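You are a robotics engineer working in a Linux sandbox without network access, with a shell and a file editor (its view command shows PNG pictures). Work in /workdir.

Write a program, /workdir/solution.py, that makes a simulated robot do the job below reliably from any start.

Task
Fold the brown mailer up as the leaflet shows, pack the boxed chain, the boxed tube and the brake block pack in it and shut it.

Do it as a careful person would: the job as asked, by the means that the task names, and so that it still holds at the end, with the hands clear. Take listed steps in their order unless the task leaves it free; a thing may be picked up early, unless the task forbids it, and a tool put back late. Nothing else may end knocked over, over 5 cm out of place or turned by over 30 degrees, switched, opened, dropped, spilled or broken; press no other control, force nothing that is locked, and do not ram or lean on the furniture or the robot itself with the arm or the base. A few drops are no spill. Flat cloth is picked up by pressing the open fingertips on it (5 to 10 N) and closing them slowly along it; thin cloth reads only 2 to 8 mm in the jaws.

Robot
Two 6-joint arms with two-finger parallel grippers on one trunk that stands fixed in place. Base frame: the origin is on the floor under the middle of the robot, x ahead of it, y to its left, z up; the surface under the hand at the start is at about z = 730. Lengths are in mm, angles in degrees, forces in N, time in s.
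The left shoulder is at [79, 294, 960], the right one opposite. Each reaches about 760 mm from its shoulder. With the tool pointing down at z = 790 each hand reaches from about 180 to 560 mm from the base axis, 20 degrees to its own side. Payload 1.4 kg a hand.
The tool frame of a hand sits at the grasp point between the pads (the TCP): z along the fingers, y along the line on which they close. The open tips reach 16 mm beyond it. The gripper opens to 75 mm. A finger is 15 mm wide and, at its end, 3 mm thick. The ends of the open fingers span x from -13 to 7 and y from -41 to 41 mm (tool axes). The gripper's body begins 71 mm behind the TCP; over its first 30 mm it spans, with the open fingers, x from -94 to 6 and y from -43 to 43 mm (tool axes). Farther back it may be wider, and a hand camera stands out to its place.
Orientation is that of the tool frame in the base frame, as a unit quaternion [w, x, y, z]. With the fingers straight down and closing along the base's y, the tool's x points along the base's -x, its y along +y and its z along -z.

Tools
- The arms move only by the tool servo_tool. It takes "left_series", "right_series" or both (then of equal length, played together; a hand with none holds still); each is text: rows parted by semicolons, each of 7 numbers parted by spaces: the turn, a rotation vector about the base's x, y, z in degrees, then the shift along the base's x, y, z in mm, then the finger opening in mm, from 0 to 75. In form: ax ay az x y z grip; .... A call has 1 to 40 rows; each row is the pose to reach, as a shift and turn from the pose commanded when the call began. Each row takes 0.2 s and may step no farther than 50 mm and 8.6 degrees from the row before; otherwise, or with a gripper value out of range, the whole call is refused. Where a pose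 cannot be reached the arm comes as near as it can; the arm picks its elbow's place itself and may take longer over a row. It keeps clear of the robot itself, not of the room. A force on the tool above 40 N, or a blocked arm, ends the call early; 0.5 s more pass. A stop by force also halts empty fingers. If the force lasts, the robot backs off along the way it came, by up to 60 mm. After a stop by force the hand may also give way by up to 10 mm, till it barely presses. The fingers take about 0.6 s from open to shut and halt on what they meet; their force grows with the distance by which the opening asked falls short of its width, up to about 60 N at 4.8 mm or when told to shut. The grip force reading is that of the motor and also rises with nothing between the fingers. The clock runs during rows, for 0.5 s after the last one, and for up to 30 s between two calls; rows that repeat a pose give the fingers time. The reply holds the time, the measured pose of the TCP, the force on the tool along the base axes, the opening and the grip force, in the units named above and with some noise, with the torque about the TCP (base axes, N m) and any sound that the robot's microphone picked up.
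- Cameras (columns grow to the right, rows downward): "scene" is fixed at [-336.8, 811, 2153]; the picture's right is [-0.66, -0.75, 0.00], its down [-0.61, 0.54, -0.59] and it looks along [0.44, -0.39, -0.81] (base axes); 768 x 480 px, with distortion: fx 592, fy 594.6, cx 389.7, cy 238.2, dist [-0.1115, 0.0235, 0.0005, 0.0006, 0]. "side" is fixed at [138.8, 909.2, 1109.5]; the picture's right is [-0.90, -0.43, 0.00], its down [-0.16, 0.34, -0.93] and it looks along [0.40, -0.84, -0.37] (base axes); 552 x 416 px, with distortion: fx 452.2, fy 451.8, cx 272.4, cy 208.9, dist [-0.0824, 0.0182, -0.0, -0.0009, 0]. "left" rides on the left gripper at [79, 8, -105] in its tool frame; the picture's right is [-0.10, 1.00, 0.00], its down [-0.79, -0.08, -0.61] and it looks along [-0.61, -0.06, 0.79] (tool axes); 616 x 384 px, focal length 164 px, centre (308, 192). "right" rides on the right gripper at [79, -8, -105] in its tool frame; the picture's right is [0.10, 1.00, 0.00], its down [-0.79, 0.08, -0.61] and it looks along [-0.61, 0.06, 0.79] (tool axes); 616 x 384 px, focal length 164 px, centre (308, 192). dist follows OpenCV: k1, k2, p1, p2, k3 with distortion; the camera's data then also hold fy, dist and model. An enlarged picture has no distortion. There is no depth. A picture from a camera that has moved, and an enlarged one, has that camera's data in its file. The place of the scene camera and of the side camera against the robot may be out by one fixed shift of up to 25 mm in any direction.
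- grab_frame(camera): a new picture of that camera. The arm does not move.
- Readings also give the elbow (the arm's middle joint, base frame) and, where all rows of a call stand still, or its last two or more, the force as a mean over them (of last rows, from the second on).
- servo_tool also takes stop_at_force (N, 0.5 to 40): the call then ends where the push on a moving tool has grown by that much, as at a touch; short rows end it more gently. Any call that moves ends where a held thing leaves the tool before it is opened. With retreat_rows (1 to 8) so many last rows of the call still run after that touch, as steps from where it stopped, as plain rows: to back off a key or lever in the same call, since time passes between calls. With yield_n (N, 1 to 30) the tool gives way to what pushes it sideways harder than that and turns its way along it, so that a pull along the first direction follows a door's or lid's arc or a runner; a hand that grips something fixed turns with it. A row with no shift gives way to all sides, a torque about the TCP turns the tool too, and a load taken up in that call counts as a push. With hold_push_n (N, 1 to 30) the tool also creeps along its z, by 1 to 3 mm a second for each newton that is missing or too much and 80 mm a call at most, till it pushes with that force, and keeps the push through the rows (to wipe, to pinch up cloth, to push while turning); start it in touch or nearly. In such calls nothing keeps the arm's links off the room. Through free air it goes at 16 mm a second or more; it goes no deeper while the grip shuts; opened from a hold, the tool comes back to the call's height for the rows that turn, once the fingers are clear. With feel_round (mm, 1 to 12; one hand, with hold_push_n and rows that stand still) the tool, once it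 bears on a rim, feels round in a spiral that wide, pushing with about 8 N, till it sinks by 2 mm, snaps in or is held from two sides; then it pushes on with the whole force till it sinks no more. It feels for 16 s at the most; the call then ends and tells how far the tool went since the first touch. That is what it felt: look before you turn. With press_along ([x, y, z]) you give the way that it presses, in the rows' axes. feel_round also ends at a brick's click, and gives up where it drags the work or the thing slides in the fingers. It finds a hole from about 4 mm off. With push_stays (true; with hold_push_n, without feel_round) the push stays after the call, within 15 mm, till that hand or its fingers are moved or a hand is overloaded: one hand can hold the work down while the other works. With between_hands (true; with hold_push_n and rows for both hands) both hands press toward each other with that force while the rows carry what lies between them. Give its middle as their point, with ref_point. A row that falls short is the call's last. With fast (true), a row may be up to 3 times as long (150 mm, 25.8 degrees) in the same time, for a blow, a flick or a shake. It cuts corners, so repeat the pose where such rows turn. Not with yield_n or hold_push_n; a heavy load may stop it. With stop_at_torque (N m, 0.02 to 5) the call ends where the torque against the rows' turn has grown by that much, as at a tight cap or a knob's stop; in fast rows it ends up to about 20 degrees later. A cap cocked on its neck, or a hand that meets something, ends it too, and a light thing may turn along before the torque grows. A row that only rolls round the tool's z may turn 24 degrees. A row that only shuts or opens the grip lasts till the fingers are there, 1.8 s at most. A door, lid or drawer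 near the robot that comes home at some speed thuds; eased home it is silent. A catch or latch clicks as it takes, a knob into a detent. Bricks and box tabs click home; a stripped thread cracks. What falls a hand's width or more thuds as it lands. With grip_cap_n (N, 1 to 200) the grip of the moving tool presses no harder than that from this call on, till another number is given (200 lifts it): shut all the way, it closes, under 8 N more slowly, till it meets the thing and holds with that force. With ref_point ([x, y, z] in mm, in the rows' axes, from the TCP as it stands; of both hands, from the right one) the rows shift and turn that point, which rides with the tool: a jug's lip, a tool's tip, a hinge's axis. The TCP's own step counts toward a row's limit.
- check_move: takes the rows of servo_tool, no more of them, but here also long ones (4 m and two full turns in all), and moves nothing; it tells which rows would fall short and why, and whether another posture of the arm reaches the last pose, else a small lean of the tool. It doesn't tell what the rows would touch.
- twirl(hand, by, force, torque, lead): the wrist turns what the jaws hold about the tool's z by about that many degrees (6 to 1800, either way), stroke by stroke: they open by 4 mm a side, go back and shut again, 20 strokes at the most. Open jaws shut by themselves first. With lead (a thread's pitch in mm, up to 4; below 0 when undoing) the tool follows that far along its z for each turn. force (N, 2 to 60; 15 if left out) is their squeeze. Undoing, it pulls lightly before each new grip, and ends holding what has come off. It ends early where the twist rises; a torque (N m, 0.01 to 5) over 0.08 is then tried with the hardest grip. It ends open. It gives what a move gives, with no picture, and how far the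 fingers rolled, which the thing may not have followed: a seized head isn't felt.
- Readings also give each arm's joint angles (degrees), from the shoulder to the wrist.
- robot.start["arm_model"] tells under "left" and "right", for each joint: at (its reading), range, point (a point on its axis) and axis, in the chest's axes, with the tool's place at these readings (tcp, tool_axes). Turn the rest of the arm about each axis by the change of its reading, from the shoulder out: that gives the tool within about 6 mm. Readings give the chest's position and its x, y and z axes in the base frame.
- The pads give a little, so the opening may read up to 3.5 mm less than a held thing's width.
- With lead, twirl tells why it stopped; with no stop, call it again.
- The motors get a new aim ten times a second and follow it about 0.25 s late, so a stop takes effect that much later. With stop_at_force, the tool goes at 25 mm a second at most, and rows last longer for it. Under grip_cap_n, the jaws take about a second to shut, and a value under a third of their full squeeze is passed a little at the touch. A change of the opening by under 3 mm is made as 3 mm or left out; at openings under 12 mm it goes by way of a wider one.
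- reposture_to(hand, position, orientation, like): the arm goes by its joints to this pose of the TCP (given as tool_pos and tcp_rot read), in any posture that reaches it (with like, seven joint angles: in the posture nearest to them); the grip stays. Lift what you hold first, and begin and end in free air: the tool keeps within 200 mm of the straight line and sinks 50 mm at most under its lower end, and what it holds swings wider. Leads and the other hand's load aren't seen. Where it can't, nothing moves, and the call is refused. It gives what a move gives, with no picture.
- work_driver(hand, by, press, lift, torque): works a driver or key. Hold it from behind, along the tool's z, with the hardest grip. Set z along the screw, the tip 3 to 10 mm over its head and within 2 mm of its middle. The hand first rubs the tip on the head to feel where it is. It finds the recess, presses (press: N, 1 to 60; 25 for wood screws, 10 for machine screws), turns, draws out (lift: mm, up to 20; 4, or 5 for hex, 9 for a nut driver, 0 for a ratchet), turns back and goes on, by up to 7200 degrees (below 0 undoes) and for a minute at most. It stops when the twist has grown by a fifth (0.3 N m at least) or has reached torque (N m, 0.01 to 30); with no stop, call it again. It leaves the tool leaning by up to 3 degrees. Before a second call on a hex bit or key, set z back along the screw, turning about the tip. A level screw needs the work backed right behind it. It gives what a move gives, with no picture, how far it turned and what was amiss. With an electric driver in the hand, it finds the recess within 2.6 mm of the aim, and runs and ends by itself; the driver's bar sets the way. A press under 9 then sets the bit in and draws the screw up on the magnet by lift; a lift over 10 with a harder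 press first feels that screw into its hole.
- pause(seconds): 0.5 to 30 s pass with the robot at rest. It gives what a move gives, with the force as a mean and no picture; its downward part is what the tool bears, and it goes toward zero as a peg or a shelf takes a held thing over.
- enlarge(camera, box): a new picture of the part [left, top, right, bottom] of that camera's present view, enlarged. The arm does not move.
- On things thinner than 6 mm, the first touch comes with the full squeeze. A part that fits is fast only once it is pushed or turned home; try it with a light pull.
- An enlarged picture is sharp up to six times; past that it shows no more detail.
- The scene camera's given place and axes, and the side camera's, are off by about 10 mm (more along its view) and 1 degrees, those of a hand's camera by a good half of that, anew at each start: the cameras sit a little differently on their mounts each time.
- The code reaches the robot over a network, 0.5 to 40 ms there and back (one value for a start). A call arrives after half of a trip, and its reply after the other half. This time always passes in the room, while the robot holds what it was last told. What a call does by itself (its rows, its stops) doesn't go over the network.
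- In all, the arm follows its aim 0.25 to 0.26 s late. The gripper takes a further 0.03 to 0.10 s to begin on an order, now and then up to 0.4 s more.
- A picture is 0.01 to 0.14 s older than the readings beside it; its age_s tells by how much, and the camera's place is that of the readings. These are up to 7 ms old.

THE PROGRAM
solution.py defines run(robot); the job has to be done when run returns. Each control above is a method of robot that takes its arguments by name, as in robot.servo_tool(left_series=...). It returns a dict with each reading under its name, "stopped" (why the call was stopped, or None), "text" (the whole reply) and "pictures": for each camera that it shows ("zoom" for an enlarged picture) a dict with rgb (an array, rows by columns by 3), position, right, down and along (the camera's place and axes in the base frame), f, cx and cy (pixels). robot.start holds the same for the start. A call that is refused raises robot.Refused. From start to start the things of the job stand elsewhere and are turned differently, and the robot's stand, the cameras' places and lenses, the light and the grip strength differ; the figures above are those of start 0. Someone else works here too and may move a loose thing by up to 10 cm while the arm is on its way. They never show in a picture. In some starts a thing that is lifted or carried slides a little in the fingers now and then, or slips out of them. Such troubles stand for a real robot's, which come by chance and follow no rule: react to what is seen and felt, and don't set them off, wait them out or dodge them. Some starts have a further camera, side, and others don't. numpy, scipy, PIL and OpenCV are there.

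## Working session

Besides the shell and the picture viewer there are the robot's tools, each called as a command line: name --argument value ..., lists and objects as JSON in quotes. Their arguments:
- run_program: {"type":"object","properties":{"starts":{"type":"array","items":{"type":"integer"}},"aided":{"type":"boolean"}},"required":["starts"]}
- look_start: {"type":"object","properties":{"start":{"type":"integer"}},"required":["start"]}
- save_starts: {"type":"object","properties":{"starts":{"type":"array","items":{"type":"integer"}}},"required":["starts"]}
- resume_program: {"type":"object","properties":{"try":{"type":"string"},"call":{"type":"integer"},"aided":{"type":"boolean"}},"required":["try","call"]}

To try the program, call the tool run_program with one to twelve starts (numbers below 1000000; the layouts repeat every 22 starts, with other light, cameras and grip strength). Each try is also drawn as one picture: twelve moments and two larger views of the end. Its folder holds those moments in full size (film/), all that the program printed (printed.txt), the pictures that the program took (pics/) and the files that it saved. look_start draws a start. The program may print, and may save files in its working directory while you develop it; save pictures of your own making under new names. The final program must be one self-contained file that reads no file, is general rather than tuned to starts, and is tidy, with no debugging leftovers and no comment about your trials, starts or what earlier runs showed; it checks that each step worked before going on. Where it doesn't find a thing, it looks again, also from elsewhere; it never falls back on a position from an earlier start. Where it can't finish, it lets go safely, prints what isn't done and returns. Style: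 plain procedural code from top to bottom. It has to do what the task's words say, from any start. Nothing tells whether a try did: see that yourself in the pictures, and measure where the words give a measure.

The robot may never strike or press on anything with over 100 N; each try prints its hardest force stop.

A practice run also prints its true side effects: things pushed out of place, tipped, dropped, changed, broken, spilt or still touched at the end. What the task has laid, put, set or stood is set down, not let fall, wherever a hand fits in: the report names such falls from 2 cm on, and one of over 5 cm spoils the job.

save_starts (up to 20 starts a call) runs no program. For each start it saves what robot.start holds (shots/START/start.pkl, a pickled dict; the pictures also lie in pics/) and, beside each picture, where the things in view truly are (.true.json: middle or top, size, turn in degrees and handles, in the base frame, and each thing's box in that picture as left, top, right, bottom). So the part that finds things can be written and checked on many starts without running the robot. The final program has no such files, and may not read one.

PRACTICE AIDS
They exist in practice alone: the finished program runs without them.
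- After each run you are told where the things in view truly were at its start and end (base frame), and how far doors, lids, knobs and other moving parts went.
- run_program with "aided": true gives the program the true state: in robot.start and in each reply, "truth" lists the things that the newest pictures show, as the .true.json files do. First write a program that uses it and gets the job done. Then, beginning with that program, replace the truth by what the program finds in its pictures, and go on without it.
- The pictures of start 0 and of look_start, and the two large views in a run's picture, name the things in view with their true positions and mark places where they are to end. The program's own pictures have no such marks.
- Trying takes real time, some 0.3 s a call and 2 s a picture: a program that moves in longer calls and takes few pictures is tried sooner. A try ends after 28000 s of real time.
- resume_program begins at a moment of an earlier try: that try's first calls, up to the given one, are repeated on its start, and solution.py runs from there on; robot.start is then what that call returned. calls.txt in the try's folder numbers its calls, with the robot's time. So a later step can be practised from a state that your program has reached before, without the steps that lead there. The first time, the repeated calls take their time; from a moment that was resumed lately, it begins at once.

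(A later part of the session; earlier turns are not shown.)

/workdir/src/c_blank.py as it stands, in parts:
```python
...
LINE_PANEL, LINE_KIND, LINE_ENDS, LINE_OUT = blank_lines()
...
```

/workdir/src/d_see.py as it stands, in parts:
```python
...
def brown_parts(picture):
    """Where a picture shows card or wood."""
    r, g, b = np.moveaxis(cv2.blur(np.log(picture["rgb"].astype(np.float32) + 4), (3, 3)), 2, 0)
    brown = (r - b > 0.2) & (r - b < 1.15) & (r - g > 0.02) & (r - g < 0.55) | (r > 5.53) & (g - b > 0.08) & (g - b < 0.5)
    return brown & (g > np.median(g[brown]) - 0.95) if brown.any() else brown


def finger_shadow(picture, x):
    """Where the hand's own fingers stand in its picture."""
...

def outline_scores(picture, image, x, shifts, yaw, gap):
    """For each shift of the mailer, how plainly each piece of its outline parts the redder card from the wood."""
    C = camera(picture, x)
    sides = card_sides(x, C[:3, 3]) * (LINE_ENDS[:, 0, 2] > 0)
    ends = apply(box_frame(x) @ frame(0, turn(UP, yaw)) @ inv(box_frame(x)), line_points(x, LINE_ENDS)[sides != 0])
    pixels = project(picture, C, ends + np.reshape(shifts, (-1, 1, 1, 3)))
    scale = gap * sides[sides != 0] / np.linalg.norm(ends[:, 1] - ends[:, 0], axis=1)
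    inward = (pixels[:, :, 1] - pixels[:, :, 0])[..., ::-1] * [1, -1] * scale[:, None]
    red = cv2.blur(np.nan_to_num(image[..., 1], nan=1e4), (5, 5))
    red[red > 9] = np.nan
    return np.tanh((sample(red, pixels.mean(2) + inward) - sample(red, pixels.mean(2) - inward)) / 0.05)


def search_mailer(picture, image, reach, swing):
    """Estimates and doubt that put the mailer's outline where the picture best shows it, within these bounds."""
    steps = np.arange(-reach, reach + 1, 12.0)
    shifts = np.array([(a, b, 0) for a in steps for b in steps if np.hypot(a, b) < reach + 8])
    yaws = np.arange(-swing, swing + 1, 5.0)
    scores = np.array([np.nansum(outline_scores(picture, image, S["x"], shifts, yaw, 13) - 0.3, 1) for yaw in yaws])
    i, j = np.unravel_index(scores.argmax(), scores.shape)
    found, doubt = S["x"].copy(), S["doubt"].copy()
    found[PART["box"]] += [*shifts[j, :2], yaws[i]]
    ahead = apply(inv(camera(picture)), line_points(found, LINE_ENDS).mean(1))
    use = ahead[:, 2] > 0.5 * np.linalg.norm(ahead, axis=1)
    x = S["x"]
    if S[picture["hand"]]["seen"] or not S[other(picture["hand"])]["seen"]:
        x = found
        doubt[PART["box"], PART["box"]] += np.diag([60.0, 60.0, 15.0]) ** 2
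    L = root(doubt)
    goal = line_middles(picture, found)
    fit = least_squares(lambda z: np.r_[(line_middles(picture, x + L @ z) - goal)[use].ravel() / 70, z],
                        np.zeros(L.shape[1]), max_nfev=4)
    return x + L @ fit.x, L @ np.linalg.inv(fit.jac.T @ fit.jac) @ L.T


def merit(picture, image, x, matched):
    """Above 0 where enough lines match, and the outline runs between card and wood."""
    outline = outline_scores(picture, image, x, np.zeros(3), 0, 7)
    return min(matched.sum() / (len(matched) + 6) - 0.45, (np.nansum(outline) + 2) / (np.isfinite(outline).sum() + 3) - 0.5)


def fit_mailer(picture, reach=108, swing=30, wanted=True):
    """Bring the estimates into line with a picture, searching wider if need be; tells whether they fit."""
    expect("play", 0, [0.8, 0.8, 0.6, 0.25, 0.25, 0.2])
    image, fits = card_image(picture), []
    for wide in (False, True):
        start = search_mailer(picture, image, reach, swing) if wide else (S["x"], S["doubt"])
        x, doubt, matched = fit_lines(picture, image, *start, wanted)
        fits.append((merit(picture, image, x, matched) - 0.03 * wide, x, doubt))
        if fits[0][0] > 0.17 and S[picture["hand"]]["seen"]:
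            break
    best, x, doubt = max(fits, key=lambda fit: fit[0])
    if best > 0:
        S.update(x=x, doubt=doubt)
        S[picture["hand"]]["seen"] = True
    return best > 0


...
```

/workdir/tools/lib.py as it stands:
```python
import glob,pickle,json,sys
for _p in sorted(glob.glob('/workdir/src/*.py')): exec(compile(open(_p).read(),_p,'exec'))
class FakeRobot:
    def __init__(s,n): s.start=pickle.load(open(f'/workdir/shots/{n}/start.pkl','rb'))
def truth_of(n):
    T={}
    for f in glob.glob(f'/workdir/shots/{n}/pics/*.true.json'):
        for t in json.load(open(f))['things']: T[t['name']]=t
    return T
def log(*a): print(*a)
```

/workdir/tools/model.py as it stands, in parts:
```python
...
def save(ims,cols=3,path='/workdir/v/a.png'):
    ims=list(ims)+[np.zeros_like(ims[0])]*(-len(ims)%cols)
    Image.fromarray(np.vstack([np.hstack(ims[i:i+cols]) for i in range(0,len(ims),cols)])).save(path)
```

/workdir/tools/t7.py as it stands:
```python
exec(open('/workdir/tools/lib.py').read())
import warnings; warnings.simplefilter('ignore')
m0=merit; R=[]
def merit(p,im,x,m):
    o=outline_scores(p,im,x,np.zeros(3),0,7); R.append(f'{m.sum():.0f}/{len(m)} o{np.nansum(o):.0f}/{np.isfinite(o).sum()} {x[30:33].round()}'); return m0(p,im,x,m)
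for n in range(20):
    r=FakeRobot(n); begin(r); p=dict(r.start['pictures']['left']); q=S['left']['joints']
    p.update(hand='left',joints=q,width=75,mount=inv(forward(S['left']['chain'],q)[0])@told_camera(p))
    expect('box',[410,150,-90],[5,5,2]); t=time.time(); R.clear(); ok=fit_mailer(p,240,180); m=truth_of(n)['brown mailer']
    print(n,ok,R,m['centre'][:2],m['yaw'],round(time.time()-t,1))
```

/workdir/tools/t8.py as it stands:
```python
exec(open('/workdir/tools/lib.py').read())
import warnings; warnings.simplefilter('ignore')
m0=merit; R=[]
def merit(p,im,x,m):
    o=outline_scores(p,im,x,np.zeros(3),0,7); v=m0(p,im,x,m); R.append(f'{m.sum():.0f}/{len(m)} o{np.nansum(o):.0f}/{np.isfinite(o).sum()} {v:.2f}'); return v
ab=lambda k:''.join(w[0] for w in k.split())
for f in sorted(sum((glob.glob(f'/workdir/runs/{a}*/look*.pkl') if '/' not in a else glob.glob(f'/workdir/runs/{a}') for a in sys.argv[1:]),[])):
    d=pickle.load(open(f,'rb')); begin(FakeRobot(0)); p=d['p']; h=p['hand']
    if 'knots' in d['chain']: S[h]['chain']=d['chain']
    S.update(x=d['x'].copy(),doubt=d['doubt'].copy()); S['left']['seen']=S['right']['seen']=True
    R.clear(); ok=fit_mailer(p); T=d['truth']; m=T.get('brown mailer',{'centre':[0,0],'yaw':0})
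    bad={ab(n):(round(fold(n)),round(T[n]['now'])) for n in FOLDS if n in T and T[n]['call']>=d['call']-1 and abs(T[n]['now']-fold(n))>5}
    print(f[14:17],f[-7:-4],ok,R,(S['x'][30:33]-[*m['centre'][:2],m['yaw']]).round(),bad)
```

```bash
cd /workdir; python3 - <<'E'
s=open('src/d_see.py').read()
s=s.replace('''    brown = (r - b > 0.2) & (r - b < 1.15) & (r - g > 0.02) & (r - g < 0.55) | (r > 5.53) & (g - b > 0.08) & (g - b < 0.5)
    return brown & (g > np.median(g[brown]) - 0.95) if brown.any() else brown
''','''    brown = (r - b > 0.2) & (r - b < 1.15) & (r - g > 0.02) & (r - g < 0.55)
    if brown.any():
        brown &= (g > np.median(g[brown]) - 0.95) & (g - b > 0.55 * np.percentile((g - b)[brown], 75))
    return brown | (r > 5.53) & (g - b > 0.08) & (g - b < 0.5)
''')
s=s.replace("def outline_scores(picture, image, x, shifts, yaw, gap):","def outline_scores(picture, image, x, wanted, shifts, yaw, gap):").replace("* (LINE_ENDS[:, 0, 2] > 0)","* (LINE_ENDS[:, 0, 2] > 0) * wanted")
s=s.replace("def search_mailer(picture, image, reach, swing):","def search_mailer(picture, image, wanted, reach, swing):").replace('''S["x"], shifts, yaw, 13)''','''S["x"], wanted, shifts, yaw, 13)''').replace("search_mailer(picture, image, reach, swing) if","search_mailer(picture, image, wanted, reach, swing) if")
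s=s.replace("def merit(picture, image, x, matched):","def merit(picture, image, x, wanted, matched):").replace("x, np.zeros(3), 0, 7)","x, wanted, np.zeros(3), 0, 7)").replace("merit(picture, image, x, matched) - 0.03 * wide","merit(picture, image, x, wanted, matched) - 0.05 * wide")
s=s.replace("def fit_mailer(picture, reach=108, swing=30, wanted=True):","def fit_mailer(picture, wanted=True, reach=108, swing=30):")
open('src/d_see.py','w').write(s)
E
sed -i 's/def merit(p,im,x,m)/def merit(p,im,x,w,m)/; s/outline_scores(p,im,x,/outline_scores(p,im,x,w,/; s/m0(p,im,x,m)/m0(p,im,x,w,m)/; s/fit_mailer(p,240/fit_mailer(p,True,240/' tools/t7.py tools/t8.py
cat > /tmp/t.py <<'E'
exec(open('/workdir/tools/lib.py').read())
T=[]
for n in range(20):
    p=FakeRobot(n).start['pictures']['left']; b=brown_parts(p); im=p['rgb'].copy()
    f=cv2.morphologyEx((~b).astype(np.uint8),cv2.MORPH_OPEN,np.ones((5,5)))>0
    im[f]=im[f]//3+np.array([0,0,120],np.uint8); T.append(cv2.resize(im[:290],None,fx=.5,fy=.5,interpolation=cv2.INTER_AREA))
Image.fromarray(np.vstack([np.hstack(T[i*5:i*5+5]) for i in range(4)])).save('/workdir/v/a.png')
E
python3 /tmp/t.py
```

```text
(no output)
```

View /workdir/v/a.png

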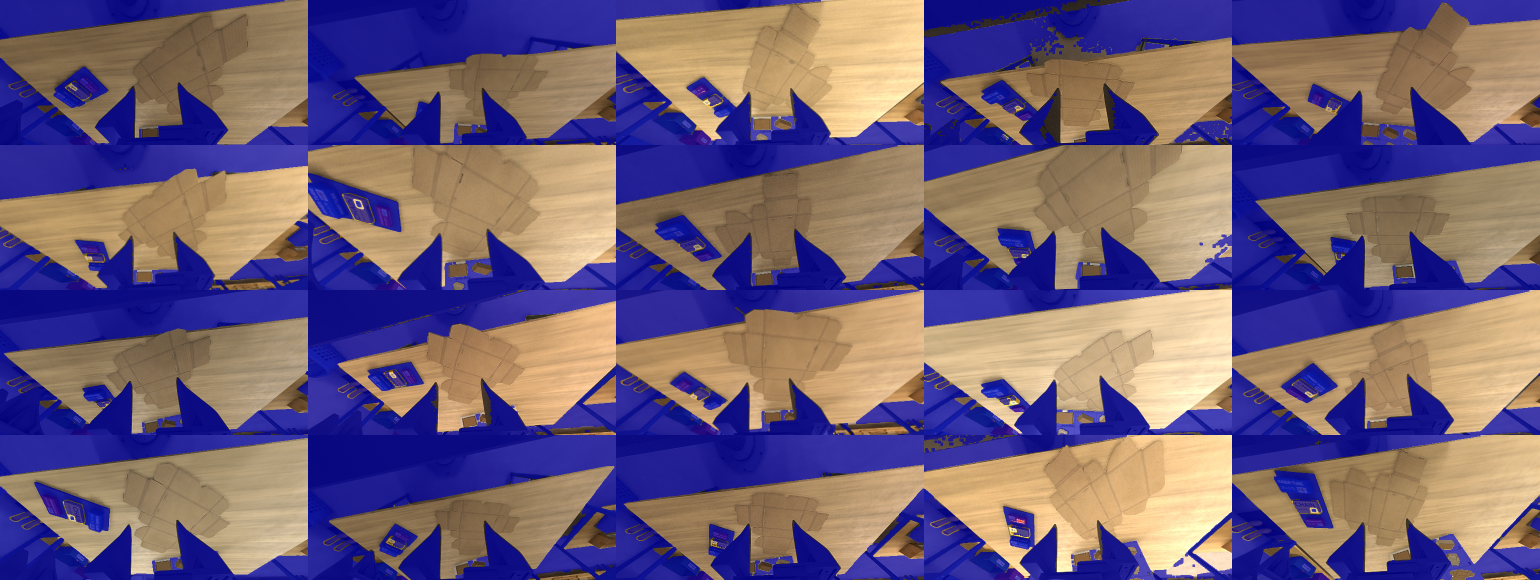

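```bash
cd /workdir; cat runs/04[34]_start0/log.txt runs/045_start0/log.txt | sed -E 's/\[[^]]*\] aim.*w /w /; s/ ([lr]) \[.*\] w/ \1 w/' | grep -v " see " | cut -c1-130 | head -70; tail -25 runs/045_start0/solution.py | cut -c1-220 | grep -v RESUME; tail -22 runs/043_start0/solution.py | cut -c1-200 | grep -v RESUME | tail -9
```

```text
[106 259s] over l w 30.2 g 0.1 M426,278,731,-60,t0 FW=106 LBE=30 RBE=1
[109 280s] held l w 30.2 g 0.1 M426,278,731,-60,t0 FW=106 LBE=30 RBE=1
[110 284s] free l w 74.8 g 0.1 M426,279,732,-60,t0 FW=70 RBE=1
[113 286s] {1: np.float64(-56.75356063755305), -1: np.float64(-1.3807658642688523)}
[114 290s] the left hand does not reach [291. 354. 770.] [-20.  -3. 163.  -1.  96.  99.]
[118 294s] {1: np.float64(-57.62526963143256), -1: np.float64(11.462392751605435)}
[122 301s] grip l w 2.0 g 60.1 M427,278,732,-60,t0 FW=70 RBE=1 RFE=-1
[123 307s] rolled l w 2.0 g 59.6 M417,278,732,-57,t0 FW=70 LBE=30 RBE=1 RFE=147
[125 328s] held l w 2.0 g 59.9 M417,278,732,-57,t0 FW=70 LBE=30 RBE=1 RFE=147
[128 332s] free l w 30.0 g 0.1 M418,277,732,-57,t0 FW=70 LOW=1 RBE=1 RFE=88
[131 335s] MARK front call 131 real 215 M418,277,732,-57,t0 FW=70 LBE=30 LOW=1 RBE=1 RFE=88
[131 335s] real time 215.35252165794373
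[105 255s] placed l w 75.0 g 0.1 M414,271,732,-61,t0 FW=70 LBE=30 RBE=1
[106 256s] pressed l w 74.9 g 0.1 M415,272,731,-61,t0 FW=70 LBE=30 RBE=1
[107 259s] leaned l w 74.5 g 0.0 M415,272,731,-61,t0 FW=86 LBE=30 RBE=1
[108 262s] over l w 31.9 g 3.7 M416,272,731,-61,t0 FW=134 LBE=30 RBE=1
[112 285s] free l w 74.8 g 0.1 M416,272,732,-61,t0 FW=80 LBE=30 RBE=1
[120 296s] grab l w 2.1 g 60.3 M420,268,731,-60,t0 FW=79 LBE=60 TF=1
[121 299s] fold l w 2.1 g 60.2 M418,268,732,-61,t0 FW=79 LBE=114 RBE=1 TF=1
[131 324s] placed l w 75.0 g 0.1 M419,269,732,-60,t0 FW=79 LBE=67 RBE=1 TF=1
[132 326s] pressed l w 74.9 g 0.0 M419,269,732,-60,t0 FW=79 LBE=67 RBE=1 TF=1
[133 328s] leaned l w 74.5 g 0.0 M419,269,732,-60,t0 FW=79 LBE=78 RBE=1 TF=1
[134 331s] over l w 27.6 g 0.1 M419,270,732,-60,t0 FW=79 LBE=152 RBE=1 TF=1
[137 355s] free l w 75.0 g 0.1 M419,269,732,-60,t0 FW=79 LBE=91 RBE=1 TF=1
[140 357s]   File "solution.py", line 802, in main
    n='right back ear'; pinch(L,n,84,bflip(n,84),33,14,12); expect(n,true_fold(n),6); view()
  File "solution.py", line 592, in pinch
    travel(hand, frame((25 + length * sin(angle)) * UP) @ T, 100, 75)
  File "solution.py", line 262, in travel
    raise RuntimeError(why)
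RuntimeError: the left hand does not reach [554. 221. 840.] [ 8. 65. 32. 77. 95. 37.]
[140 357s] real time 139.93678665161133
[140 357s] room 25 (45, 1, 20)
[144 363s] take l w 2.1 g 59.6 M418,269,732,-60,t0 FW=79 LBE=91 RBE=1
[152 372s] room 17 -1
[156 379s] take l w 2.0 g 60.0 M363,300,732,-91,t0 FW=78 LBE=91 LFE=-1
[157 385s] ear l w 2.0 g 60.1 M354,291,732,-96,t0 FW=79 LBE=91 LFE=149 RBE=1
[164 405s] room 14 -1
[168 412s] take l w 2.0 g 60.3 M354,292,732,-96,t0 FW=79 LFE=89 RBE=1
[169 418s] ear l w 2.0 g 59.7 M341,303,732,-90,t0 FW=79 LBE=91 LFE=89 RBE=1 RFE=149
[181 449s] shut l w 65.5 g 9.0 M344,299,732,-89,t0 FW=79 LBE=90 RBE=1 RFE=89 TF=1
[182 451s] rolled l w 55.1 g 0.0 M344,302,732,-88,t0 FW=79 LBE=90 RBE=4 RFE=89 TF=1
[183 459s] held l w 55.1 g 0.1 M344,302,732,-88,t0 FW=79 LBE=90 RBE=4 RFE=89 TF=1
[187 463s] MARK rbe call 187 real 267 M344,303,732,-89,t0 FW=79 LBE=90 LFE=89 RBE=4 RFE=89
[192 475s] shut l w 70.7 g 9.4 M344,301,732,-89,t0 FW=79 LBE=90 RBE=4 RFE=88 TF=1
[193 476s] rolled l w 55.1 g 1.6 M344,304,732,-88,t0 FW=79 LBE=90 RBE=44 RFE=88 TF=1
[194 485s] held l w 55.1 g 1.0 M344,304,732,-88,t0 FW=79 LBE=90 RBE=44 RFE=88 TF=1
[202 497s] STOPPED stopped in row 5 (left hand): the held thing left the tool; the commanded pose is now the measured one
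[202 497s]   File "solution.py", line 864, in main
    bend(L,n,84,f,36,115,8); view(); overfold(L,n,84,f,157,12); expect(n,90,8); view(name='ears'); mark('ears')
  File "solution.py", line 662, in bend
    C, reach = crease_frame(name, s), grab(hand, name, s, flip, lean)
  File "solution.py", line 622, in grab
    must(play({hand: rows + [(held, 9)] * 2})); move(hand, [], grip=0, rest=1); st('grab',hand)
  File "solution.py", line 806, in must
    if why: raise RuntimeError(why)
RuntimeError: stopped in row 5 (left hand): the held thing left the tool; the commanded pose is now the measured one
[202 497s] real time 300.68727850914
    C=crease_frame(name,s); return max((1,-1),key=lambda f:min(motors(h,across(C,f,0,10,l))[1] for l in (3,-25)))
def raise_side(side_,h=L):
    n=side_+' inner wall'; f=bflip(n,0); r=grab(h,n,0,f,36); C=crease_frame(side_+' outer wall',0)
    def G(ow,top):
        p=61*vec(cs(ow),sn(ow))+6.7*vec(cs(ow+top/2),sn(ow+top/2))+r*vec(cs(ow+top),sn(ow+top)); return across(C,f,*p,90-ow-top)
    move(h,[G(o,t) for o,t in zip(np.linspace(0,80,12),np.linspace(54,42,12))],speed=60,rest=1); st('raised'); side('raised',(0,0,50),170); wait(10); st('held')
    move(h,[G(o,t) for o,t in zip(np.linspace(80,50,6),np.linspace(42,27,6))],rest=1); release(h)
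    expect(side_+' outer wall',45,10); expect(side_+' wall top',12,8); expect(n,14,8)
def main(robot):
    rebegin(robot)
    carry(L,(360,300,-90)); view(name='moved')
    for s in HANDS: turn_ear(L,s+' front ear',155,12); view()
    n='right back ear'; f=bflip(n,84); pinch(L,n,84,f,36,14,8); expect(n,18,7); view(); mark('rbe')
    if fold(n)<15: pinch(L,n,84,f,36,18,8); expect(n,20,7); view()
    bend(L,n,84,f,36,115,8); view(); overfold(L,n,84,f,157,12); expect(n,90,8); view(name='ears'); mark('ears')
    for s in HANDS:
        n=s+' inner wall'
        for i in range(2):
            if fold(n)+fold(s+' wall top')<15: pinch(L,n,0,bflip(n,0),36,22,8); expect(n,12,7); expect(s+' wall top',6,6); view()
        mark('iw'+s); raise_side(s); view(name='side')
    mark('sides')


    rebegin(robot)
    n='front wall'; overfold(L,n,45,bflip(n,45),155,20); expect(n,true_fold(n),6); view(name='fw')
    for n in ('left front ear','right front ear'):
        try: ear_roll(n,150,20)
        except RuntimeError as e: log(e); move(L,[],grip=30,rest=1)
        expect(n,true_fold(n),6); view(name='ear')
    mark('front')
```

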